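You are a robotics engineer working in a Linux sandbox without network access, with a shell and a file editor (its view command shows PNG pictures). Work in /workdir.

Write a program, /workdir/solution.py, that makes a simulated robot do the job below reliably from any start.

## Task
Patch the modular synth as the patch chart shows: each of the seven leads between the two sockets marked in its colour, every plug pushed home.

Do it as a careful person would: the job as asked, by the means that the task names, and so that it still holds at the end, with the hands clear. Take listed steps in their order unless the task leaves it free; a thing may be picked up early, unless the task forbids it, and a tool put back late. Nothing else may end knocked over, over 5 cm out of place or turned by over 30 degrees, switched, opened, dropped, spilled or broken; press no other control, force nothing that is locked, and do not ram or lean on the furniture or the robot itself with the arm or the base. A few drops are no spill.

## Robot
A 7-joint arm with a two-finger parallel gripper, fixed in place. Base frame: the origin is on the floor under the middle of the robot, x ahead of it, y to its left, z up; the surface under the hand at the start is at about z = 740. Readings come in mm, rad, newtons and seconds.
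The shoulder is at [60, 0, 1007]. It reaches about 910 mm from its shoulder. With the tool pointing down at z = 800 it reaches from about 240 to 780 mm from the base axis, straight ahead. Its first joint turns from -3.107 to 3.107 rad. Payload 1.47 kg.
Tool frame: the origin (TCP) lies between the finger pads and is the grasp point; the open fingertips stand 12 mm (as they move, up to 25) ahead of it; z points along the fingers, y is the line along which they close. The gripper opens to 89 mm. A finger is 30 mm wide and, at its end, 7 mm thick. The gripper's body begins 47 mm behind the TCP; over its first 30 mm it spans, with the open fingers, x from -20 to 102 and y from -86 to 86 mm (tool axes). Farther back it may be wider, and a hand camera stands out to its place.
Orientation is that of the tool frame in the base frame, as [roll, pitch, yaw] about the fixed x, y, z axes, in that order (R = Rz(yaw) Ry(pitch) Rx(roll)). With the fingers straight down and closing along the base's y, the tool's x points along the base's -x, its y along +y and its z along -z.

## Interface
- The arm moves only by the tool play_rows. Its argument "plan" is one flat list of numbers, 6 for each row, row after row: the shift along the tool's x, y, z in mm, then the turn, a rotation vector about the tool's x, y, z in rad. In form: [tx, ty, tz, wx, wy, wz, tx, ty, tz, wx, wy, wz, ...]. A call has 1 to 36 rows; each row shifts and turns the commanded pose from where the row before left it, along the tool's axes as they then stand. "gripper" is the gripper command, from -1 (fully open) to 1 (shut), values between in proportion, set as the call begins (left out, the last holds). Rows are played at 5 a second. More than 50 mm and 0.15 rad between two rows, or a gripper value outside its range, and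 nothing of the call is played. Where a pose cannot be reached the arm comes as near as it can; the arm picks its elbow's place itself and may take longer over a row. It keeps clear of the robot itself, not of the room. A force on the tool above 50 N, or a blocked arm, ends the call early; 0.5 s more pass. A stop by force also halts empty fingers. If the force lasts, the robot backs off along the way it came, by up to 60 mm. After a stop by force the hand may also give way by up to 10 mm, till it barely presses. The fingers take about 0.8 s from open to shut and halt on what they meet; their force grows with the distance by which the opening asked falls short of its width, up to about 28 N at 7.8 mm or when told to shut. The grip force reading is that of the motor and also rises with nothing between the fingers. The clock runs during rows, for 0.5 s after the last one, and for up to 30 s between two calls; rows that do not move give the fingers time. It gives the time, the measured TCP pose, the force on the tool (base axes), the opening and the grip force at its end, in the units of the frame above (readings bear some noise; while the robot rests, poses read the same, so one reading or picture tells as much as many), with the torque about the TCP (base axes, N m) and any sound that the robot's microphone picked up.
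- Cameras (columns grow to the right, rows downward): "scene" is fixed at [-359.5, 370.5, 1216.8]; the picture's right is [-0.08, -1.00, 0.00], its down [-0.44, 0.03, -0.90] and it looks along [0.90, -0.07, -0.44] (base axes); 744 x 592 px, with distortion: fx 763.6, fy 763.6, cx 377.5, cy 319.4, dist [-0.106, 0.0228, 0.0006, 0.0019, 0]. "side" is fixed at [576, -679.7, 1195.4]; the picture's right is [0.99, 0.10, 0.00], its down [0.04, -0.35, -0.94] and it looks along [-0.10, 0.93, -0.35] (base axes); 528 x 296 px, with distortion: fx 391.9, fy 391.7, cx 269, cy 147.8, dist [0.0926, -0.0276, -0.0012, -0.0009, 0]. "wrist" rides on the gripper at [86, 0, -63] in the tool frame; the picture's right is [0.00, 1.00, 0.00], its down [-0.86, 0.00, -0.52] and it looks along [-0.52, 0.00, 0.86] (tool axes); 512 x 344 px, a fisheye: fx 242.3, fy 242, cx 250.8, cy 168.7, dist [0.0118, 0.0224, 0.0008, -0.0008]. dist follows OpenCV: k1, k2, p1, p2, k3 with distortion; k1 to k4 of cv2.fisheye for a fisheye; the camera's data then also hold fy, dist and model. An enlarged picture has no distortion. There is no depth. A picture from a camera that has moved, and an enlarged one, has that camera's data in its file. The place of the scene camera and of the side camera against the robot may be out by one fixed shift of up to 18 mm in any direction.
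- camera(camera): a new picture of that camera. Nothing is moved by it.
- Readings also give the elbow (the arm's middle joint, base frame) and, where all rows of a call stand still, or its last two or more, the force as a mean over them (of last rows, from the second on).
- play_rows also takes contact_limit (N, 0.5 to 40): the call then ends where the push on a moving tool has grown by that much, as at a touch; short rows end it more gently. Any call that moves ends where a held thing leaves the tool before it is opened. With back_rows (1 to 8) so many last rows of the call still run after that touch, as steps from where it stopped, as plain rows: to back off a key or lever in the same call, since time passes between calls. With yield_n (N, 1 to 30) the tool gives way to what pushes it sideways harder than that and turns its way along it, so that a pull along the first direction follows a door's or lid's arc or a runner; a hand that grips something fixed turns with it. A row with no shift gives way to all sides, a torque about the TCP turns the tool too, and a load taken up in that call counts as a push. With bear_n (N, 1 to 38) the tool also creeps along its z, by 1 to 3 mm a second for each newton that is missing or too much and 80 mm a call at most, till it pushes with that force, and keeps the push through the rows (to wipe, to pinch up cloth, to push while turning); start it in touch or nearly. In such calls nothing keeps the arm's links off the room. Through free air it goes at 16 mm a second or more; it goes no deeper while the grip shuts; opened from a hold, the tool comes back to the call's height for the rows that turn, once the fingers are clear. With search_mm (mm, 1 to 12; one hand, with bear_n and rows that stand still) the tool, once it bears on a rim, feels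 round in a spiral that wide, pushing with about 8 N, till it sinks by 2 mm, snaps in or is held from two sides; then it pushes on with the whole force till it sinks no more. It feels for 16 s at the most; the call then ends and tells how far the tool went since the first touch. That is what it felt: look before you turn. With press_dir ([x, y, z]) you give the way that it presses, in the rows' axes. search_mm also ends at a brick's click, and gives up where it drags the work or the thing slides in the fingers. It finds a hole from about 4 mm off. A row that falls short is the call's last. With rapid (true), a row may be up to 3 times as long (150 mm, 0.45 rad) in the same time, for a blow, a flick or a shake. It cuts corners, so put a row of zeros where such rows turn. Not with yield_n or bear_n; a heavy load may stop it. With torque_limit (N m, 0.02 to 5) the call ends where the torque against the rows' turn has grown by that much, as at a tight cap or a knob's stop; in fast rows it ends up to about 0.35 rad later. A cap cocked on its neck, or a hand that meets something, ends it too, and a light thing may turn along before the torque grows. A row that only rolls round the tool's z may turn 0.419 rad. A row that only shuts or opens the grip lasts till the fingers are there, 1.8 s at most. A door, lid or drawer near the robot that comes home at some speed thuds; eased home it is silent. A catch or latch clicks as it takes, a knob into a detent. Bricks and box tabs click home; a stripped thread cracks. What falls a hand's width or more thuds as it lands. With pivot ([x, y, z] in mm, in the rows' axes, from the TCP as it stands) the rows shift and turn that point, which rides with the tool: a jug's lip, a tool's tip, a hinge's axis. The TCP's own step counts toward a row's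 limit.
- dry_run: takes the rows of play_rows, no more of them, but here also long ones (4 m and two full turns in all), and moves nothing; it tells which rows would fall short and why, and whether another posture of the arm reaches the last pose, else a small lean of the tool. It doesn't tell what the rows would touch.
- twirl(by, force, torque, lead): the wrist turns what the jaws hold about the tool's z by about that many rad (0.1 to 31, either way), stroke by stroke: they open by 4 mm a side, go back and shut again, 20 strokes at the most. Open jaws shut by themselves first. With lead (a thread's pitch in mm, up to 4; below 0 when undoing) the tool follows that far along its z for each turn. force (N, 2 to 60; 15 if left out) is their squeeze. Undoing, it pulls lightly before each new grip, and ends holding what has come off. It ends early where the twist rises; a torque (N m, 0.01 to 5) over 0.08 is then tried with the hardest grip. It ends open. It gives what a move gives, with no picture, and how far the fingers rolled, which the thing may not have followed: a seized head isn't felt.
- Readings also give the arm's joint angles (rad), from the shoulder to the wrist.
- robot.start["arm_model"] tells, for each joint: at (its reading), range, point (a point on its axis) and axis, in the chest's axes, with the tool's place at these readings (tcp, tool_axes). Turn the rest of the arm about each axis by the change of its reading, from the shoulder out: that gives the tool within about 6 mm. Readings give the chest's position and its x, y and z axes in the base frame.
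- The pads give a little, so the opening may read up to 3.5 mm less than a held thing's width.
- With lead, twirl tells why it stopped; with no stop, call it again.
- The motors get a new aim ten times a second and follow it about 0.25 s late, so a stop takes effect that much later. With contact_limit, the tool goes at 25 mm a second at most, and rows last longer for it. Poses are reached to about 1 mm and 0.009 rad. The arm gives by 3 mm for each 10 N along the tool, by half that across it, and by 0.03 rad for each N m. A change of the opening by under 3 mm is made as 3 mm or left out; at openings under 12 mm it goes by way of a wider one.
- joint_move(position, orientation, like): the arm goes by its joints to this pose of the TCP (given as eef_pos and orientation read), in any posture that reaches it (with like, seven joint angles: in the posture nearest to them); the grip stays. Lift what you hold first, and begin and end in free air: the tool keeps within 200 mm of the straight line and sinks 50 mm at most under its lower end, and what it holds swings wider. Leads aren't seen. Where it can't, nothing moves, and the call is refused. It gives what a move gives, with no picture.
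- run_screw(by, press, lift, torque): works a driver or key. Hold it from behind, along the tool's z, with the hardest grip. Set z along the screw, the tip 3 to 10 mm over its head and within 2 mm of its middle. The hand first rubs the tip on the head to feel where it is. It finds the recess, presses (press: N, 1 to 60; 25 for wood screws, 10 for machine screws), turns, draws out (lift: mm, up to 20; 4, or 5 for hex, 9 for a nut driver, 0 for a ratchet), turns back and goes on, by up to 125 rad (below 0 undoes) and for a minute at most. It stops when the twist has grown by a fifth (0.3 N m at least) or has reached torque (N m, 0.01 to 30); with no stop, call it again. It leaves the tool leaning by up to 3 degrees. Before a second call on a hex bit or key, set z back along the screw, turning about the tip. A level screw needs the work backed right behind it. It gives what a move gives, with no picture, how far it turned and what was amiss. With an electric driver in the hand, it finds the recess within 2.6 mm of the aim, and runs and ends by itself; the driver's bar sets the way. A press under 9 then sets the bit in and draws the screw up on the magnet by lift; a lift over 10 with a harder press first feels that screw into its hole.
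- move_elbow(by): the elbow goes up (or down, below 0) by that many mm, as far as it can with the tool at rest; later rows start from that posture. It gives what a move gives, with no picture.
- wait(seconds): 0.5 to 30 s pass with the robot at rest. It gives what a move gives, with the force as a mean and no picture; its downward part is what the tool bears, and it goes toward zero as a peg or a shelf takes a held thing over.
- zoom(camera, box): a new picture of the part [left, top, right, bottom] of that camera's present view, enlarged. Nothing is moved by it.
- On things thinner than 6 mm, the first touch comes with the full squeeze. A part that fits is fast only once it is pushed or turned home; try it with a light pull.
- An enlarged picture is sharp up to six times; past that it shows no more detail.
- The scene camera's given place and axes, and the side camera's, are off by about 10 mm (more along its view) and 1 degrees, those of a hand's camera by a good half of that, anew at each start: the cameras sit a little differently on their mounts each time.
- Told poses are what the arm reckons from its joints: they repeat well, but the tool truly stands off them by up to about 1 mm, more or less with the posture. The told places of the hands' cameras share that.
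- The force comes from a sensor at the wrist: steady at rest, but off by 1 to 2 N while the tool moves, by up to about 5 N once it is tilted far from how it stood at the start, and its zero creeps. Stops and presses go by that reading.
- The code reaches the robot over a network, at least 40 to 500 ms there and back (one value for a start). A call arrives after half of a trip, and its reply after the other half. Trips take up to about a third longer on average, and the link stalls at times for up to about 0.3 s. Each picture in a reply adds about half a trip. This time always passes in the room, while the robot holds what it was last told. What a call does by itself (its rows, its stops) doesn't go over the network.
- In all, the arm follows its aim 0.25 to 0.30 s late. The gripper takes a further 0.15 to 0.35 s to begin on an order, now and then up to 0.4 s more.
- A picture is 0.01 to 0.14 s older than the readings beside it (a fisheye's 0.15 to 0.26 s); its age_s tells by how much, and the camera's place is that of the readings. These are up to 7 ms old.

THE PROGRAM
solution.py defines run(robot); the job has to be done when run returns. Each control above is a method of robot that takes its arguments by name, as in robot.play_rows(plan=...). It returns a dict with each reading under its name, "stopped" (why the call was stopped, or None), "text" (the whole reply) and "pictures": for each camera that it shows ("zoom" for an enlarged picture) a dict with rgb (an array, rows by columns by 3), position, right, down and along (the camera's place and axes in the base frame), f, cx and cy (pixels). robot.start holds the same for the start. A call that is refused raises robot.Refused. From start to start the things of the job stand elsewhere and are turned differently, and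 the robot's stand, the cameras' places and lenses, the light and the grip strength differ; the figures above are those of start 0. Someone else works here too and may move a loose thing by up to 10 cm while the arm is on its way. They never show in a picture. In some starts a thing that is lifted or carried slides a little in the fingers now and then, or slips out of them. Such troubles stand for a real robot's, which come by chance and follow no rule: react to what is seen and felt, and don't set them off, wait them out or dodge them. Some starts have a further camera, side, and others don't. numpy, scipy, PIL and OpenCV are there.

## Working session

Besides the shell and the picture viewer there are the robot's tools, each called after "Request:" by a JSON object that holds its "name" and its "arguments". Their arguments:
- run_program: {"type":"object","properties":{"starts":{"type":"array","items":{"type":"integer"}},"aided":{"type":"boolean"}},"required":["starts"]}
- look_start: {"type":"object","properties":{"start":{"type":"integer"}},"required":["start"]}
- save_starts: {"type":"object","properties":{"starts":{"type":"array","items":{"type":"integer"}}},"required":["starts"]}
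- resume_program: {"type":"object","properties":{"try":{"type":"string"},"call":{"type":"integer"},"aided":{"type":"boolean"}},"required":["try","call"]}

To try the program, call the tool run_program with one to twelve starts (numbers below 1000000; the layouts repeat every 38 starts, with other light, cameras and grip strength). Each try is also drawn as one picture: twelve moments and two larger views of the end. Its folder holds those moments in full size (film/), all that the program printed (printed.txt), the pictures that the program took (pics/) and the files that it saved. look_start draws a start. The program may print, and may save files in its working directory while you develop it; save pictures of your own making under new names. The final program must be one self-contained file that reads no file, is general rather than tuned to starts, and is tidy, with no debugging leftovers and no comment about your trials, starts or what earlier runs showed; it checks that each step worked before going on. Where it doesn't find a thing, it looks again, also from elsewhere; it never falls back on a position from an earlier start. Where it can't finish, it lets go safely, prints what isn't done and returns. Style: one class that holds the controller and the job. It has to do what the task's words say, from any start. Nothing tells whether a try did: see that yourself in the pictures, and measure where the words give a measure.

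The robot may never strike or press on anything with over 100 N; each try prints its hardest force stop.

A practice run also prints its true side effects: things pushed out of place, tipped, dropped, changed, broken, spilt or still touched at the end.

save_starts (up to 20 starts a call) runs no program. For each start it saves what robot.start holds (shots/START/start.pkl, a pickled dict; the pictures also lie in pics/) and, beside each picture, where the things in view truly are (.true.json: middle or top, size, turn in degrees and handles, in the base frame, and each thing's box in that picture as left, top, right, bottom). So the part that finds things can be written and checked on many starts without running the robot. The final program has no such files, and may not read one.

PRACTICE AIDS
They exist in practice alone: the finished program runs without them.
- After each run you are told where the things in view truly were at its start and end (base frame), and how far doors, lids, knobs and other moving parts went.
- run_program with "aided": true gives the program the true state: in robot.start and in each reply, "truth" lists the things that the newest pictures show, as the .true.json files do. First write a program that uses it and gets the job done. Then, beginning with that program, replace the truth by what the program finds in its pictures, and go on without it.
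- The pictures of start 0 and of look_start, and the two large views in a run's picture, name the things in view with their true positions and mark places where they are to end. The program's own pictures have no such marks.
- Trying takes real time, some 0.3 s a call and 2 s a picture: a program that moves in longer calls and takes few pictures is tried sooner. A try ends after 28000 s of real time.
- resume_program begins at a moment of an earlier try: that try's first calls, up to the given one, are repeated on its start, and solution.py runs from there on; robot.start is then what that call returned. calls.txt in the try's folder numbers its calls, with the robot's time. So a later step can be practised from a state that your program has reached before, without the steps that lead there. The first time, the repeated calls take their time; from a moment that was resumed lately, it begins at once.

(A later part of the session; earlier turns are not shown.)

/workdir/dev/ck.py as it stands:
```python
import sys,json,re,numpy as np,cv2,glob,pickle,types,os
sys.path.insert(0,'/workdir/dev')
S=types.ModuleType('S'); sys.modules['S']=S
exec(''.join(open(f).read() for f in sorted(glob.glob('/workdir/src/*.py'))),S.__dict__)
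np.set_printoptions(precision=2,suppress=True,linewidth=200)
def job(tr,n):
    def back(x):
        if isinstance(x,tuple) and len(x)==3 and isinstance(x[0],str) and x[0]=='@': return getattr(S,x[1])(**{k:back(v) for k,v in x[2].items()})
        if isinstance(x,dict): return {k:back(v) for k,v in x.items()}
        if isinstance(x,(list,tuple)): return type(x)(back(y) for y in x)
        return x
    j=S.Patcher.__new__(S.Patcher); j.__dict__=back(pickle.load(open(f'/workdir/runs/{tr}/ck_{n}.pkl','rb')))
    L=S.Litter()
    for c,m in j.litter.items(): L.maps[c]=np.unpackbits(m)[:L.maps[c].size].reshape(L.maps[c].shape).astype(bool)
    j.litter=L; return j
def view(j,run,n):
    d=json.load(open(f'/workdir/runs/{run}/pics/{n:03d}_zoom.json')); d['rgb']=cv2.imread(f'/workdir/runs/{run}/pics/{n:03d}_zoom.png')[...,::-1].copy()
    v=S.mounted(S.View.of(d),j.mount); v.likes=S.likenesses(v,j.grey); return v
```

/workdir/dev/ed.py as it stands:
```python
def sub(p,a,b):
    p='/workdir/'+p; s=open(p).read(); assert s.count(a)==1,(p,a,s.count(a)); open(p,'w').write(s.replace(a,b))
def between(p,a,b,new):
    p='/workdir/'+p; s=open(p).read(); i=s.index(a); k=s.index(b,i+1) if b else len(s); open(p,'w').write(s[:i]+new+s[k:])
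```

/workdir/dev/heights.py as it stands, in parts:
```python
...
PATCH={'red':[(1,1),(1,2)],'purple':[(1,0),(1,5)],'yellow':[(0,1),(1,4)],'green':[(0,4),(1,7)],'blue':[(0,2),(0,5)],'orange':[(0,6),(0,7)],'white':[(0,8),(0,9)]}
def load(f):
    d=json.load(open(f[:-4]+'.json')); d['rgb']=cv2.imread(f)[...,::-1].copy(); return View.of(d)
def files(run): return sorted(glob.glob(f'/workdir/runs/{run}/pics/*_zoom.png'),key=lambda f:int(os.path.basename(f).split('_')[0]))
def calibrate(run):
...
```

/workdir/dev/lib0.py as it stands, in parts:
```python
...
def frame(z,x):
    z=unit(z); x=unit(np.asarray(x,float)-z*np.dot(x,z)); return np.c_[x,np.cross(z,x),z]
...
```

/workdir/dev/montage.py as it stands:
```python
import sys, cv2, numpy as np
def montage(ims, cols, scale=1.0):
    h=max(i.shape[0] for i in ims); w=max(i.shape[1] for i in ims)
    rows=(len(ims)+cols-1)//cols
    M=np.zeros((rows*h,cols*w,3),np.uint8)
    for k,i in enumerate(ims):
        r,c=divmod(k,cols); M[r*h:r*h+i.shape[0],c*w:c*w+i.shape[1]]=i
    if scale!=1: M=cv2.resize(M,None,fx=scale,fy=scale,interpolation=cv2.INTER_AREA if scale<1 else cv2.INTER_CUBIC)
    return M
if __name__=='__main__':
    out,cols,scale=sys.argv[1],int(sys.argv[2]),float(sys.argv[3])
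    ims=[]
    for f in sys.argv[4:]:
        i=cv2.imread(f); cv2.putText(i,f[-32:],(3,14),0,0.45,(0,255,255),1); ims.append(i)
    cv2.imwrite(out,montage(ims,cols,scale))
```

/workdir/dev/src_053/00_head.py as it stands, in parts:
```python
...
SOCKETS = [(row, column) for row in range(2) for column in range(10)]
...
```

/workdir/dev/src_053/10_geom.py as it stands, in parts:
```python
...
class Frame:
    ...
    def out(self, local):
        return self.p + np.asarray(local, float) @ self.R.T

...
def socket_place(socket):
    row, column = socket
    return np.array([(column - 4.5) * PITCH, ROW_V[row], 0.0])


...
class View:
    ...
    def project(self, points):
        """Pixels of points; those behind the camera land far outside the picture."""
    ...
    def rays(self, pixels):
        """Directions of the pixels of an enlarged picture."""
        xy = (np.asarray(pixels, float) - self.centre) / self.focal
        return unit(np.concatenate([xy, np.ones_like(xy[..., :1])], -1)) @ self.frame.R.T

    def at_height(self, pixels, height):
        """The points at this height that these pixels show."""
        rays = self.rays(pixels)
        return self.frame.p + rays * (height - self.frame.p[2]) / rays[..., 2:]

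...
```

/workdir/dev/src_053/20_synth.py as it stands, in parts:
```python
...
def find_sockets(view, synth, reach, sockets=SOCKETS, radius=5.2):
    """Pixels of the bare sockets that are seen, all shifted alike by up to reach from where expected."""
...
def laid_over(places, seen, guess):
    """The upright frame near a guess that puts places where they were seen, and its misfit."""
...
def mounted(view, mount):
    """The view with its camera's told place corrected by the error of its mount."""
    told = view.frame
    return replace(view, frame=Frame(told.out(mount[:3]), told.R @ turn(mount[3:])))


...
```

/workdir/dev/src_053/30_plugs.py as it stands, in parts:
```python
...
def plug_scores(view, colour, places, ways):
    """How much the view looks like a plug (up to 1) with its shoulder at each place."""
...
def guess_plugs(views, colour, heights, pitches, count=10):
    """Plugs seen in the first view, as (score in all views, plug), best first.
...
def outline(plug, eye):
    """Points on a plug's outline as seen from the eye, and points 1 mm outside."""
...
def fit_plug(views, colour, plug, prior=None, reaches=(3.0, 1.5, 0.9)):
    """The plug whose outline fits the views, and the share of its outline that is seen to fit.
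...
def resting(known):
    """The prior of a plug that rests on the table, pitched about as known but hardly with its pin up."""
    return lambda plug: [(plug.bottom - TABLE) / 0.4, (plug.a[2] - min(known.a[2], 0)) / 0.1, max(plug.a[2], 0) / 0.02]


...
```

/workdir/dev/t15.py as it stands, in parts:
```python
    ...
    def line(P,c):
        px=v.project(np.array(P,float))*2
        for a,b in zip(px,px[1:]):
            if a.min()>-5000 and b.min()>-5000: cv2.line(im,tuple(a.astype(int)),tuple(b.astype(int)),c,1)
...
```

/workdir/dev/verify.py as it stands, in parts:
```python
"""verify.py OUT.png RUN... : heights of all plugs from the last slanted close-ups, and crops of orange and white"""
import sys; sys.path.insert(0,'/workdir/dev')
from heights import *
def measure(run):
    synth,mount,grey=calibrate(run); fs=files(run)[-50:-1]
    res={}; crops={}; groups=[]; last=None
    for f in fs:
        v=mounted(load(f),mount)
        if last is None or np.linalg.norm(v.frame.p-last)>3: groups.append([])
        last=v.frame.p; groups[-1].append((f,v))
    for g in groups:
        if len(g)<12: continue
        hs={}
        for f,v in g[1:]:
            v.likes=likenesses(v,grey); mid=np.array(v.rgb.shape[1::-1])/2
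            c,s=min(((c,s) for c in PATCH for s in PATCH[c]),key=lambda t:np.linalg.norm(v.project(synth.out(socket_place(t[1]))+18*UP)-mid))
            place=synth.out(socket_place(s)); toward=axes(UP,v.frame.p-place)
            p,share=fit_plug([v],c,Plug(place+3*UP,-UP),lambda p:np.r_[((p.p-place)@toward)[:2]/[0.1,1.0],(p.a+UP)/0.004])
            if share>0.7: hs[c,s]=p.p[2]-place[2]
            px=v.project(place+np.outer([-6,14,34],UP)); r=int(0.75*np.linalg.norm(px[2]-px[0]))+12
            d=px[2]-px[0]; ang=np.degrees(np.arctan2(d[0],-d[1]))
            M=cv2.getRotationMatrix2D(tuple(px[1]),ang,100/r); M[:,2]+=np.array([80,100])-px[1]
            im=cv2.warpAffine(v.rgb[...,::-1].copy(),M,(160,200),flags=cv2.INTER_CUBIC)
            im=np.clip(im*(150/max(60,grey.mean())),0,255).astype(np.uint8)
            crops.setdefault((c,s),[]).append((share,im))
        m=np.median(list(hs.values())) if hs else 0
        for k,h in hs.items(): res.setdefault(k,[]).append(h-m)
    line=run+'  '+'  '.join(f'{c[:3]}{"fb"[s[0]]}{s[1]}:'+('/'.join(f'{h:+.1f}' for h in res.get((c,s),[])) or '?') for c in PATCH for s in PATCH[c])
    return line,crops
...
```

View /tmp/m116.png

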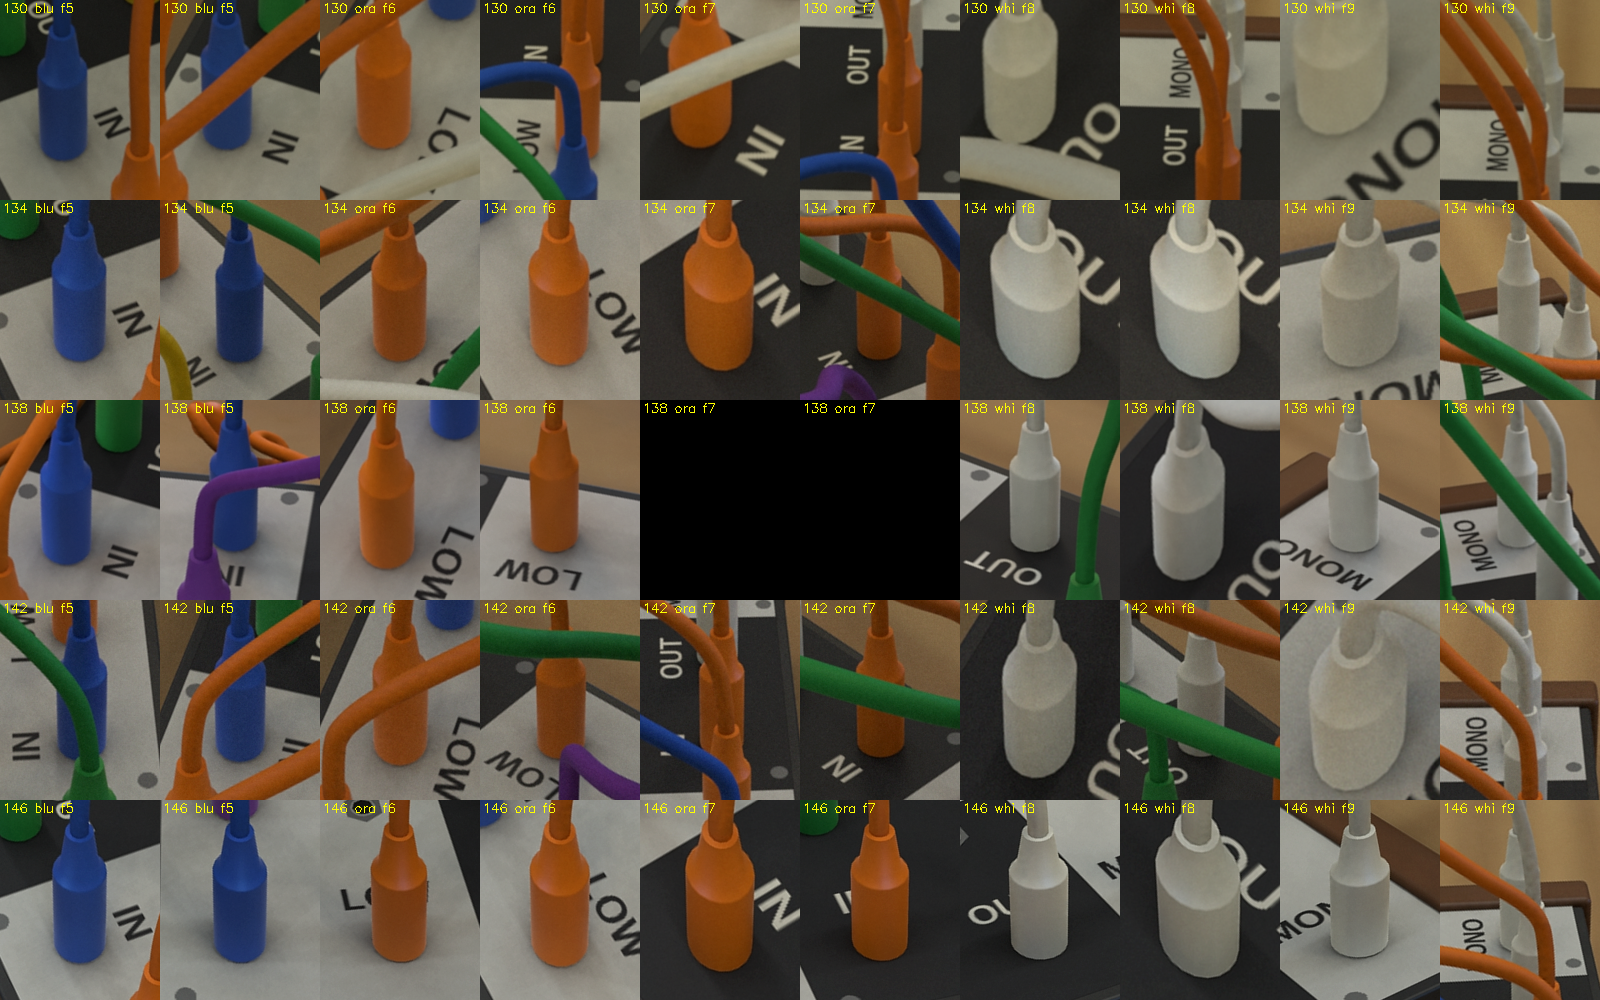

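View /workdir/runs/054_start138/film.png

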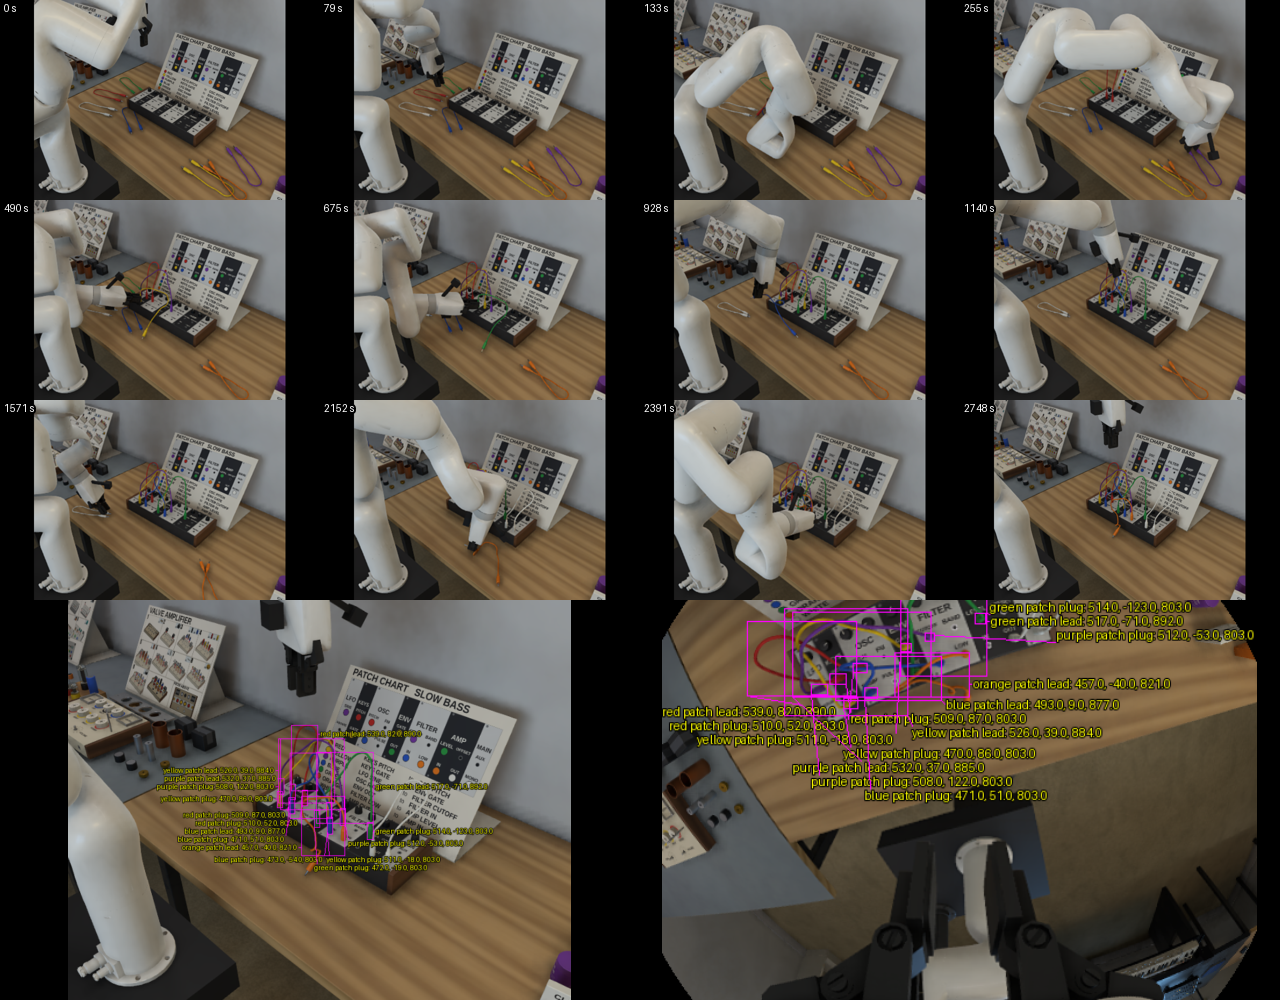

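```bash
cd /workdir && python3 - <<'E'
import sys
sys.path.insert(0,'/workdir/dev')
from ed import *
sub('dev/verify.py','''    for g in groups:
''','''    bare=set(SOCKETS)-{s for p in PATCH.values() for s in p}; first=synth
    for f in [files(run)[-1]]+[g[0][0] for g in groups][::-1]:
        v=mounted(load(f),mount); found=find_sockets(v,synth,10,bare)
        if len(found)>=4:
            moved,mis=laid_over(np.array([socket_place(s) for s in found]),v.at_height(list(found.values()),synth.p[2]),synth)
            ends=np.array([[-157,0,0],[157,0,0]]); off=np.linalg.norm(moved.out(ends)-synth.out(ends),axis=1)
            if mis<0.7 and v.rays(np.array(v.rgb.shape[1::-1])/2)[2]<-0.85:
                print(run,'ends moved',off.round(1),'misfit',round(mis,2),len(found))
                if off.max()>1.5: synth=moved
                break
    for g in groups:
''')
E
python3 dev/verify.py /tmp/m117.png 054_start130 054_start138
```

```text
054_start138 ends moved [4.8 1.1] misfit 0.04 6
054_start130  redb1:+0.2/+0.2  redb2:?  purb0:-0.1  purb5:-0.8/-0.6  yelf1:+0.7/+0.2  yelb4:?  gref4:+0.1  greb7:-0.1/+0.1  bluf2:-0.2/-0.1  bluf5:-0.4  oraf6:-0.3/-0.0  oraf7:+0.0/+0.0  whif8:+0.1/+0.4  whif9:+0.5
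054_start138  redb1:+0.0/-0.1  redb2:-0.1  purb0:-0.8/-0.6  purb5:-0.0  yelf1:-0.2/+0.0  yelb4:+0.6  gref4:+0.1/+0.0  greb7:+0.7  bluf2:-0.1  bluf5:-0.2  oraf6:-0.0/-0.3/+0.4  oraf7:?  whif8:+0.6/+0.8  whif9:+0.4/+0.7/+0.8
```

View /tmp/m117.png

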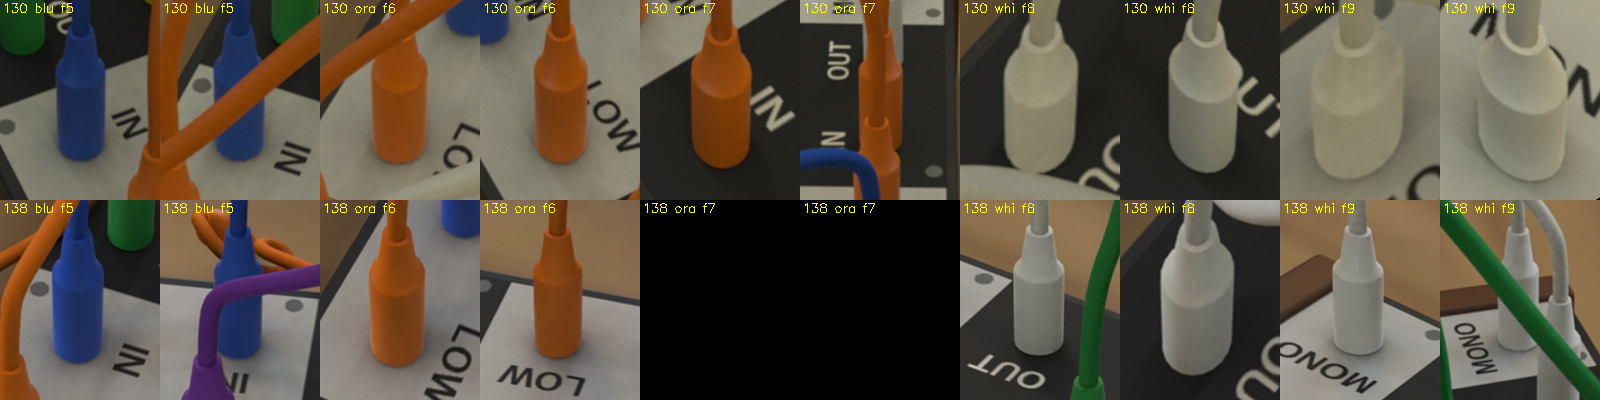

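```bash
cd /workdir && cp solution.py dev/final_054.py && python3 - <<'E'
import sys,glob,json,os,numpy as np,cv2
calls=[l.split() for l in open('/workdir/runs/054_start138/calls.txt')]
zs=[c for c in calls if c[3]=='zoom']
fs=sorted(glob.glob('/workdir/runs/054_start138/pics/*_zoom.png'),key=lambda f:int(os.path.basename(f).split('_')[0]))
print(len(zs),len(fs))
for c,f in zip(zs,fs):
    d=json.load(open(f[:-4]+'.json'))
    if 1090<float(c[1])<1560: print(c[0],c[1],os.path.basename(f)[:-9],np.round(d['position']),round(d['f']),end=' | ')
E
```

```text
398 398
627 1093.2 686 [ 507.  -41. 1093.] 298 | 630 1096.2 689 [ 507.  -40. 1093.] 300 | 633 1107.4 692 [ 422. -351. 1030.] 448 | 636 1111.1 695 [ 476. -452.  978.] 446 | 640 1124.3 699 [ 378. -423.  862.] 1021 | 643 1127.6 702 [ 381. -414.  815.] 758 | 650 1140.7 710 [ 499.  -68. 1092.] 298 | 653 1143.8 713 [ 500.  -67. 1091.] 298 | 657 1156.2 717 [ 449. -297. 1029.] 446 | 660 1160.0 720 [ 516. -396.  978.] 446 | 663 1167.4 723 [ 450. -263.  907.] 1040 | 666 1170.8 726 [ 453. -254.  859.] 756 | 680 1194.9 740 [ 460. -225. 1023.] 447 | 683 1198.9 743 [ 549. -321.  987.] 446 | 686 1205.1 747 [ 442. -294.  918.] 1053 | 689 1208.4 750 [ 460. -278.  874.] 772 | 703 1232.8 764 [ 434. -250. 1025.] 446 | 706 1236.8 767 [ 468. -373. 1003.] 445 | 709 1242.8 770 [ 516. -315.  863.] 1040 | 712 1246.0 773 [ 502. -309.  817.] 766 | 721 1262.2 782 [ 505.  -12. 1092.] 299 | 724 1265.2 785 [ 505.  -12. 1092.] 299 | 727 1274.2 789 [ 386. -344. 1030.] 449 | 730 1277.9 792 [ 496. -384.  978.] 446 | 734 1287.3 796 [ 303. -351.  870.] 1028 | 737 1290.6 799 [ 310. -350.  819.] 751 | 744 1302.0 806 [ 492. -107. 1085.] 299 | 747 1305.0 809 [ 492. -107. 1085.] 298 | 750 1309.0 812 [ 366.  -99. 1058.] 298 | 753 1318.8 815 [ 341. -340. 1018.] 446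 | 756 1322.8 818 [ 447. -419.  986.] 446 | 760 1332.2 822 [ 519. -306.  863.] 1039 | 763 1335.5 825 [ 505. -301.  815.] 762 | 772 1351.5 835 [ 505.  -10. 1092.] 299 | 775 1354.6 838 [ 505.  -10. 1092.] 298 | 778 1362.3 841 [ 390. -337. 1030.] 448 | 781 1366.0 844 [ 501. -375.  978.] 446 | 784 1371.5 847 [ 517. -302.  864.] 1039 | 787 1374.8 850 [ 504. -297.  817.] 766 | 796 1390.9 859 [ 505.   -8. 1092.] 299 | 799 1394.0 862 [ 505.   -8. 1092.] 299 | 803 1402.7 866 [ 380.  258. 1023.] 448 | 806 1408.0 869 [ 411.  119. 1003.] 446 | 809 1414.7 873 [367. 309. 863.] 1040 | 812 1418.0 876 [360. 298. 816.] 766 | 821 1435.4 885 [ 506.  -22. 1092.] 298 | 824 1439.3 888 [ 508.  -22. 1093.] 298 | 828 1449.3 892 [ 398.  255. 1017.] 447 | 831 1454.5 895 [407. 112. 998.] 446 | 834 1461.6 898 [368. 310. 862.] 1040 | 837 1464.9 901 [360. 297. 815.] 759 | 846 1482.6 910 [ 507.  -22. 1092.] 300 | 849 1485.6 913 [ 506.  -22. 1092.] 298 | 853 1494.6 918 [ 399.  253. 1018.] 447 | 856 1499.7 921 [409. 112. 998.] 446 | 860 1506.8 925 [393. 143. 908.] 1037 | 863 1510.0 928 [387. 128. 860.] 765 | 877 1534.4 942 [ 385.  139. 1030.] 447 | 880 1539.5 945 [486. 228. 984.] 446 | 884 1548.3 949 [391. 184. 919.] 1060 | 887 1551.6 952 [388. 159. 876.] 786 | 
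```

```bash
cd /workdir/runs/054_start138/pics && python3 /workdir/dev/montage.py /tmp/m118.png 5 0.5 692_zoom.png 699_zoom.png 702_zoom.png 717_zoom.png 723_zoom.png 726_zoom.png 740_zoom.png 747_zoom.png 750_zoom.png 764_zoom.png 770_zoom.png 773_zoom.png 789_zoom.png 796_zoom.png 799_zoom.png 815_zoom.png 822_zoom.png 825_zoom.png 847_zoom.png 850_zoom.png; python3 -c "
import cv2; print(cv2.imread('/tmp/m118.png').shape)"
```

```text
(1024, 1280, 3)
```

View /tmp/m118.png

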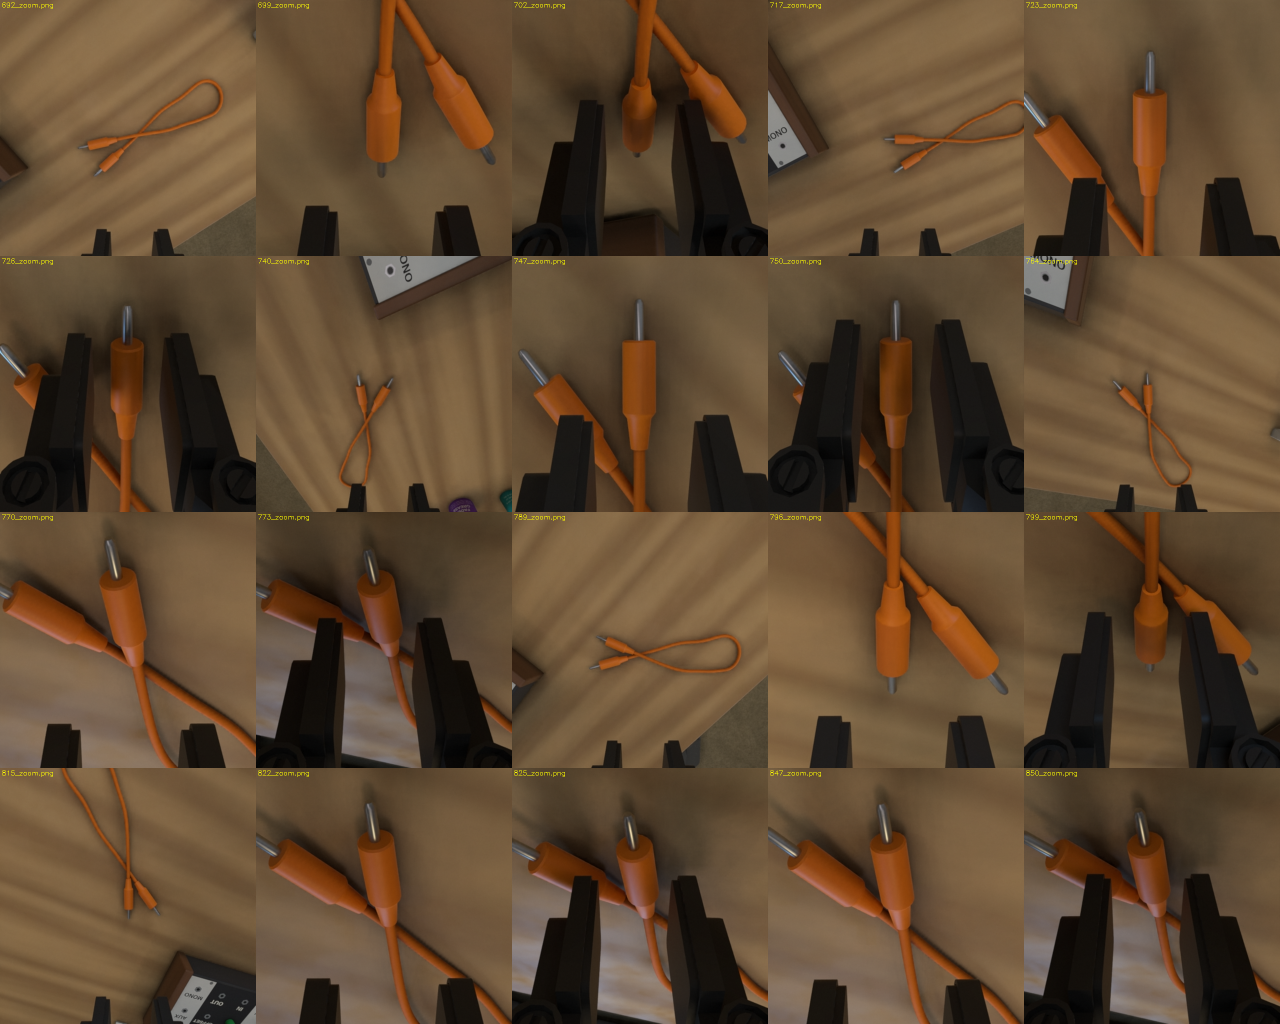

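```bash
cd /workdir && python3 - <<'E'
import sys,glob,json,os,numpy as np,cv2
calls=[l.split() for l in open('/workdir/runs/054_start138/calls.txt')]
zs=[c for c in calls if c[3]=='zoom']
fs=sorted(glob.glob('/workdir/runs/054_start138/pics/*_zoom.png'),key=lambda f:int(os.path.basename(f).split('_')[0]))
last=None
for c,f in zip(zs,fs):
    d=json.load(open(f[:-4]+'.json')); p=np.round(d['position']).astype(int)
    if 1880<float(c[1])<2750 and (last is None or np.linalg.norm(p-last)>1 or p[2]<1000): print(c[0],c[1][:-2],os.path.basename(f)[:-9],*p,round(d['f']),end=' | ')
    last=p
E
```

```text
1099 1895 1168 394 -332 1030 449 | 1102 1899 1171 482 -406 978 446 | 1105 1905 1174 521 -293 862 1030 | 1108 1908 1177 506 -289 815 760 | 1111 1912 1180 513 -270 813 762 | 1116 1921 1185 521 -271 859 1467 | 1130 1947 1200 420 -118 951 1471 | 1132 1949 1202 422 -123 938 1278 | 1133 1950 1203 422 -123 938 281 | 1134 1950 1204 422 -123 938 1471 | 1140 1960 1210 421 -124 923 1471 | 1147 1970 1217 421 -124 923 1435 | 1154 1980 1224 419 -124 922 1433 | 1161 1991 1231 417 -126 921 1452 | 1168 2001 1238 417 -124 921 1452 | 1175 2011 1245 416 -126 920 1433 | 1182 2021 1252 418 -124 921 1452 | 1189 2032 1259 416 -127 920 1452 | 1196 2042 1266 417 -126 919 1433 | 1201 2049 1272 414 -127 917 1433 | 1218 2074 1289 487 27 1087 298 | 1225 2090 1296 409 -67 1028 449 | 1228 2095 1299 345 -160 998 446 | 1231 2099 1302 394 -208 860 1019 | 1234 2103 1305 392 -197 812 751 | 1239 2112 1310 392 -204 859 1463 | 1253 2139 1324 414 -103 947 1448 | 1267 2163 1339 494 -75 1090 298 | 1273 2170 1345 635 -41 1057 298 | 1276 2181 1348 408 -58 1017 446 | 1279 2186 1351 419 -182 981 446 | 1282 2190 1354 416 -116 893 1021 | 1285 2194 1357 416 -127 845 752 | 1294 2207 1366 500 -67 1092 298 | 1297 2210 1369 499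 -66 1091 298 | 1300 2214 1372 581 151 1050 334 | 1315 2225 1387 539 -243 1045 334 | 1330 2236 1402 698 -20 1050 334 | 1345 2247 1417 581 -28 1079 298 | 1348 2259 1420 406 -104 1017 449 | 1351 2264 1423 276 -45 998 447 | 1354 2270 1427 386 -195 863 1019 | 1357 2274 1430 380 -200 812 745 | 1362 2282 1435 386 -196 861 1463 | 1377 2308 1450 423 -122 949 1463 | 1379 2310 1452 422 -122 939 1268 | 1380 2311 1453 422 -122 939 1444 | 1386 2321 1459 420 -123 919 1463 | 1405 2353 1478 506 -28 1092 298 | 1409 2358 1482 430 -23 1031 446 | 1412 2363 1485 304 44 1011 444 | 1415 2370 1488 449 -91 905 1020 | 1418 2373 1491 467 -64 868 753 | 1422 2380 1495 463 -74 913 1463 | 1430 2393 1504 415 -139 950 1463 | 1432 2395 1506 415 -137 938 1272 | 1433 2396 1507 415 -137 938 1463 | 1439 2406 1513 414 -139 919 1463 | 1492 2506 1566 502 -58 1091 298 | 1508 2535 1583 503 -60 1092 298 | 1514 2542 1589 540 -186 1017 446 | 1517 2546 1592 482 -54 1001 446 | 1520 2551 1595 501 -90 880 1001 | 1523 2554 1598 500 -83 833 742 | 1528 2563 1603 503 -86 881 1439 | 1536 2576 1611 420 -132 953 1448 | 1538 2578 1613 410 -136 934 1217 | 1539 2579 1614 410 -136 934 1411 | 1544 2585 1619 409 -138 924 1411 | 1549 2594 1624 409 -140 918 1467 | 1609 2702 1685 502 -59 1092 298 | 1615 2709 1691 634 -24 1057 299 | 1618 2713 1694 576 158 1047 334 | 1634 2724 1710 545 -239 1046 334 | 1650 2735 1726 702 -12 1047 331 | 1666 2747 1742 489 -80 1194 376 | 
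```

```bash
cd /workdir/runs/054_start138/pics && python3 /workdir/dev/montage.py /tmp/m119.png 5 0.62 1180_zoom.png 1202_zoom.png 1210_zoom.png 1272_zoom.png 1296_zoom.png 1324_zoom.png 1348_zoom.png 1420_zoom.png 1452_zoom.png 1478_zoom.png 1482_zoom.png 1506_zoom.png 1513_zoom.png 1566_zoom.png 1589_zoom.png 1613_zoom.png 1624_zoom.png 1685_zoom.png 1710_zoom.png 1742_zoom.png
```

```text
(no output)
```

View /tmp/m119.png

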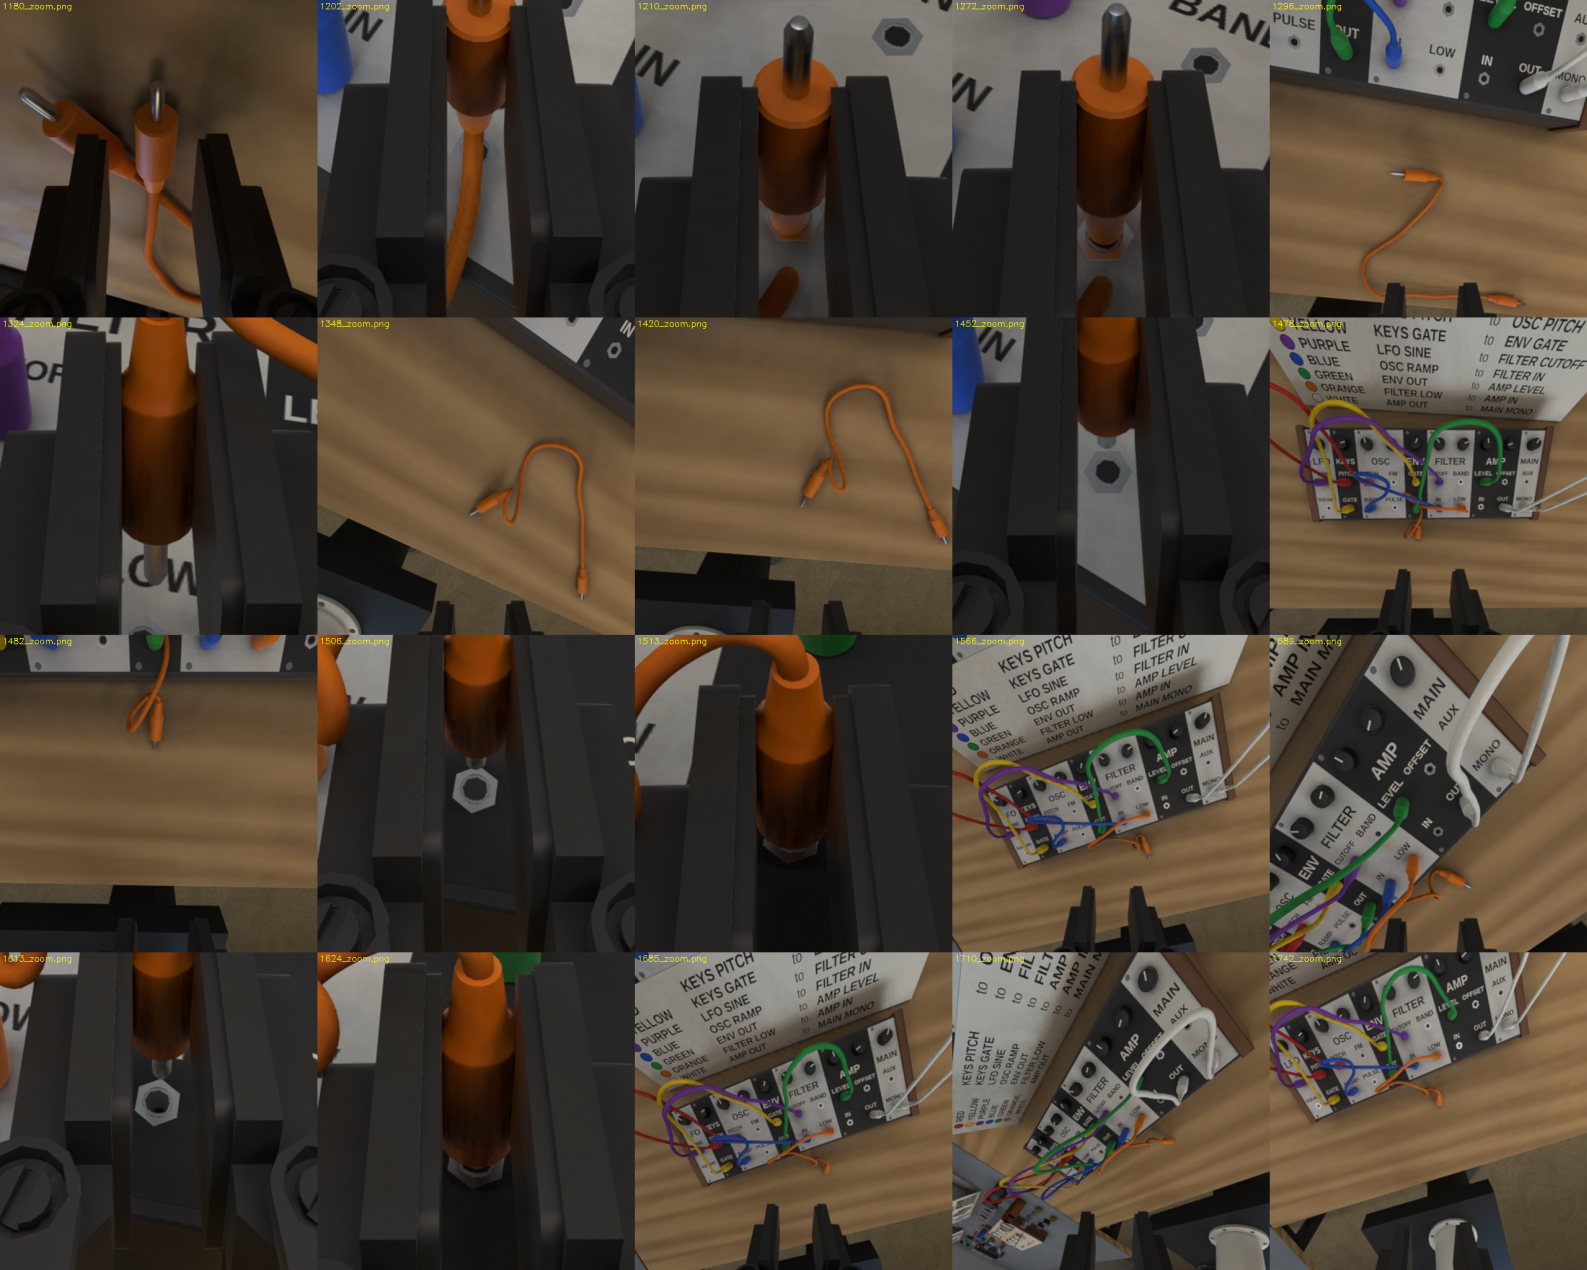

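```bash
cd /workdir && cat > /tmp/rev.py <<'E'
import sys; sys.path.insert(0,'/workdir/dev')
from ck import *
import heights as H
run='054_start138'
synth,mount,grey=H.calibrate(run)
j=types.SimpleNamespace(mount=mount,grey=grey)
def draw(v,plugs,tag):
    im=v.rgb[...,::-1].copy()
    for p in plugs:
        for q in v.project(S.outline(p,v.frame.p)[0]): cv2.circle(im,tuple(int(x) for x in q),1,(255,255,0),-1)
        a,b=v.project(np.array([p.p,p.tip])).astype(int); cv2.line(im,tuple(map(int,a)),tuple(map(int,b)),(0,255,0),1)
    c=v.project(np.mean([p.middle for p in plugs],0)).astype(int)
    return cv2.resize(cv2.getRectSubPix(im,(130,130),tuple(map(float,c))),(390,390),interpolation=cv2.INTER_CUBIC)
ims=[]
for a,b in ((692,695),(717,720),(764,767),(789,792),(815,818),(841,844),(1168,1171),(866,869)):
    col='orange' if a!=866 else 'white'
    pair=[view(j,run,b),view(j,run,a)]; kept=[]
    for score,plug in S.guess_plugs(pair,col,S.TABLE+np.arange(5.5,90,7),np.radians([-75,-50,-25,0,25]),6):
        if score>0.45:
            p,share=S.fit_plug(pair,col,plug)
            if p.bottom<S.TABLE+3: p,share=S.fit_plug(pair,col,p,S.resting(p),(2.0,1.5,0.9))
            print(a,'score %.2f share %.2f'%(score,share),p.p,p.a,p.on_table,'after',[round(float(S.plug_scores(v,col,p.p[None],p.a[None])[0]),2) for v in pair])
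            if share>0.6 and score+share>1.35: kept.append(p)
    if kept: ims.append(draw(pair[0],kept,a))
while len(ims)%4: ims.append(ims[0]*0)
cv2.imwrite('/tmp/m120.png',np.vstack([np.hstack(ims[k:k+4]) for k in range(0,len(ims),4)]))
E
python3 /tmp/rev.py
```

```text
692 score 1.00 share 1.00 [ 430.31 -302.94  745.36] [ 0.4   0.91 -0.  ] True after [1.0, 1.0]
692 score 1.00 share 1.00 [ 397.43 -298.4   746.48] [-0.11  0.99  0.03] True after [0.99, 0.88]
692 score 0.58 share 0.59 [ 409.42 -338.84  748.85] [-0.09  0.78 -0.61] False after [0.73, 0.07]
692 score 0.58 share 0.54 [ 403.19 -377.73  745.21] [ 0.08 -1.    0.  ] True after [0.25, 0.17]
717 score 1.00 share 1.00 [ 429.85 -302.6   745.31] [ 0.43  0.9  -0.  ] True after [1.0, 1.0]
717 score 1.00 share 1.00 [ 394.38 -297.51  746.08] [-0.14  0.99  0.02] True after [0.94, 0.92]
717 score 0.57 share 0.55 [ 400.92 -373.13  745.45] [ 0.04 -1.   -0.01] True after [0.45, 0.41]
717 score 0.50 share 0.53 [ 405.49 -339.74  745.21] [-0.01  1.   -0.  ] True after [0.34, 0.31]
764 score 0.99 share 1.00 [ 404.37 -282.76  746.36] [0.47 0.88 0.04] True after [0.85, 0.98]
764 score 0.90 share 1.00 [ 419.   -313.4   745.22] [ 0.93  0.36 -0.  ] True after [0.85, 0.9]
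764 score 0.55 share 0.88 [ 382.32 -323.89  745.64] [-0.98 -0.19  0.  ] True after [0.34, 0.38]
764 score 0.50 share 0.61 [ 376.34 -334.7   752.54] [-0.31  0.21 -0.93] False after [0.05, 0.02]
789 score 0.92 share 1.00 [ 406.21 -281.09  747.01] [0.52 0.85 0.07] True after [0.71, 0.85]
789 score 0.91 share 1.00 [ 419.25 -310.05  745.24] [ 0.94  0.33 -0.  ] True after [0.78, 0.85]
789 score 0.47 share 0.63 [ 364.63 -336.25  745.36] [-0.85 -0.44 -0.3 ] False after [0.22, 0.3]
815 score 0.89 share 1.00 [ 406.44 -281.17  746.67] [0.53 0.85 0.05] True after [0.7, 0.86]
815 score 0.88 share 1.00 [ 420.04 -308.95  745.44] [ 0.93  0.36 -0.01] True after [0.78, 0.77]
815 score 0.54 share 0.97 [ 386.02 -318.99  745.88] [-0.98 -0.22  0.  ] True after [0.37, 0.25]
841 score 0.82 share 0.97 [ 417.76 -306.66  745.3 ] [ 0.93  0.37 -0.02] True after [0.76, 0.78]
841 score 0.79 share 1.00 [ 407.03 -280.61  747.26] [0.56 0.83 0.08] True after [0.7, 0.85]
841 score 0.55 share 0.99 [ 385.37 -316.84  745.52] [-0.97 -0.23 -0.01] True after [0.38, 0.32]
841 score 0.46 share 0.59 [ 378.28 -327.13  751.65] [ 0.06  0.43 -0.9 ] False after [0.08, 0.04]
1168 score 0.84 share 1.00 [ 421.51 -303.96  745.19] [ 0.9   0.44 -0.  ] True after [0.69, 0.67]
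1168 score 0.82 share 1.00 [ 409.18 -281.71  746.85] [0.56 0.83 0.06] True after [0.63, 0.85]
1168 score 0.49 share 1.00 [ 388.81 -316.92  746.17] [-0.95 -0.3   0.02] True after [0.32, 0.21]
1168 score 0.48 share 0.45 [ 381.23 -323.32  749.86] [ 0.17  0.65 -0.74] False after [0.04, 0.04]
866 score 0.81 share 0.99 [352.09 168.38 745.8 ] [ 0.29 -0.96  0.01] True after [0.72, 0.65]
866 score 0.80 share 1.00 [360.35 177.31 745.51] [ 0.08 -1.    0.  ] True after [0.79, 0.68]
```

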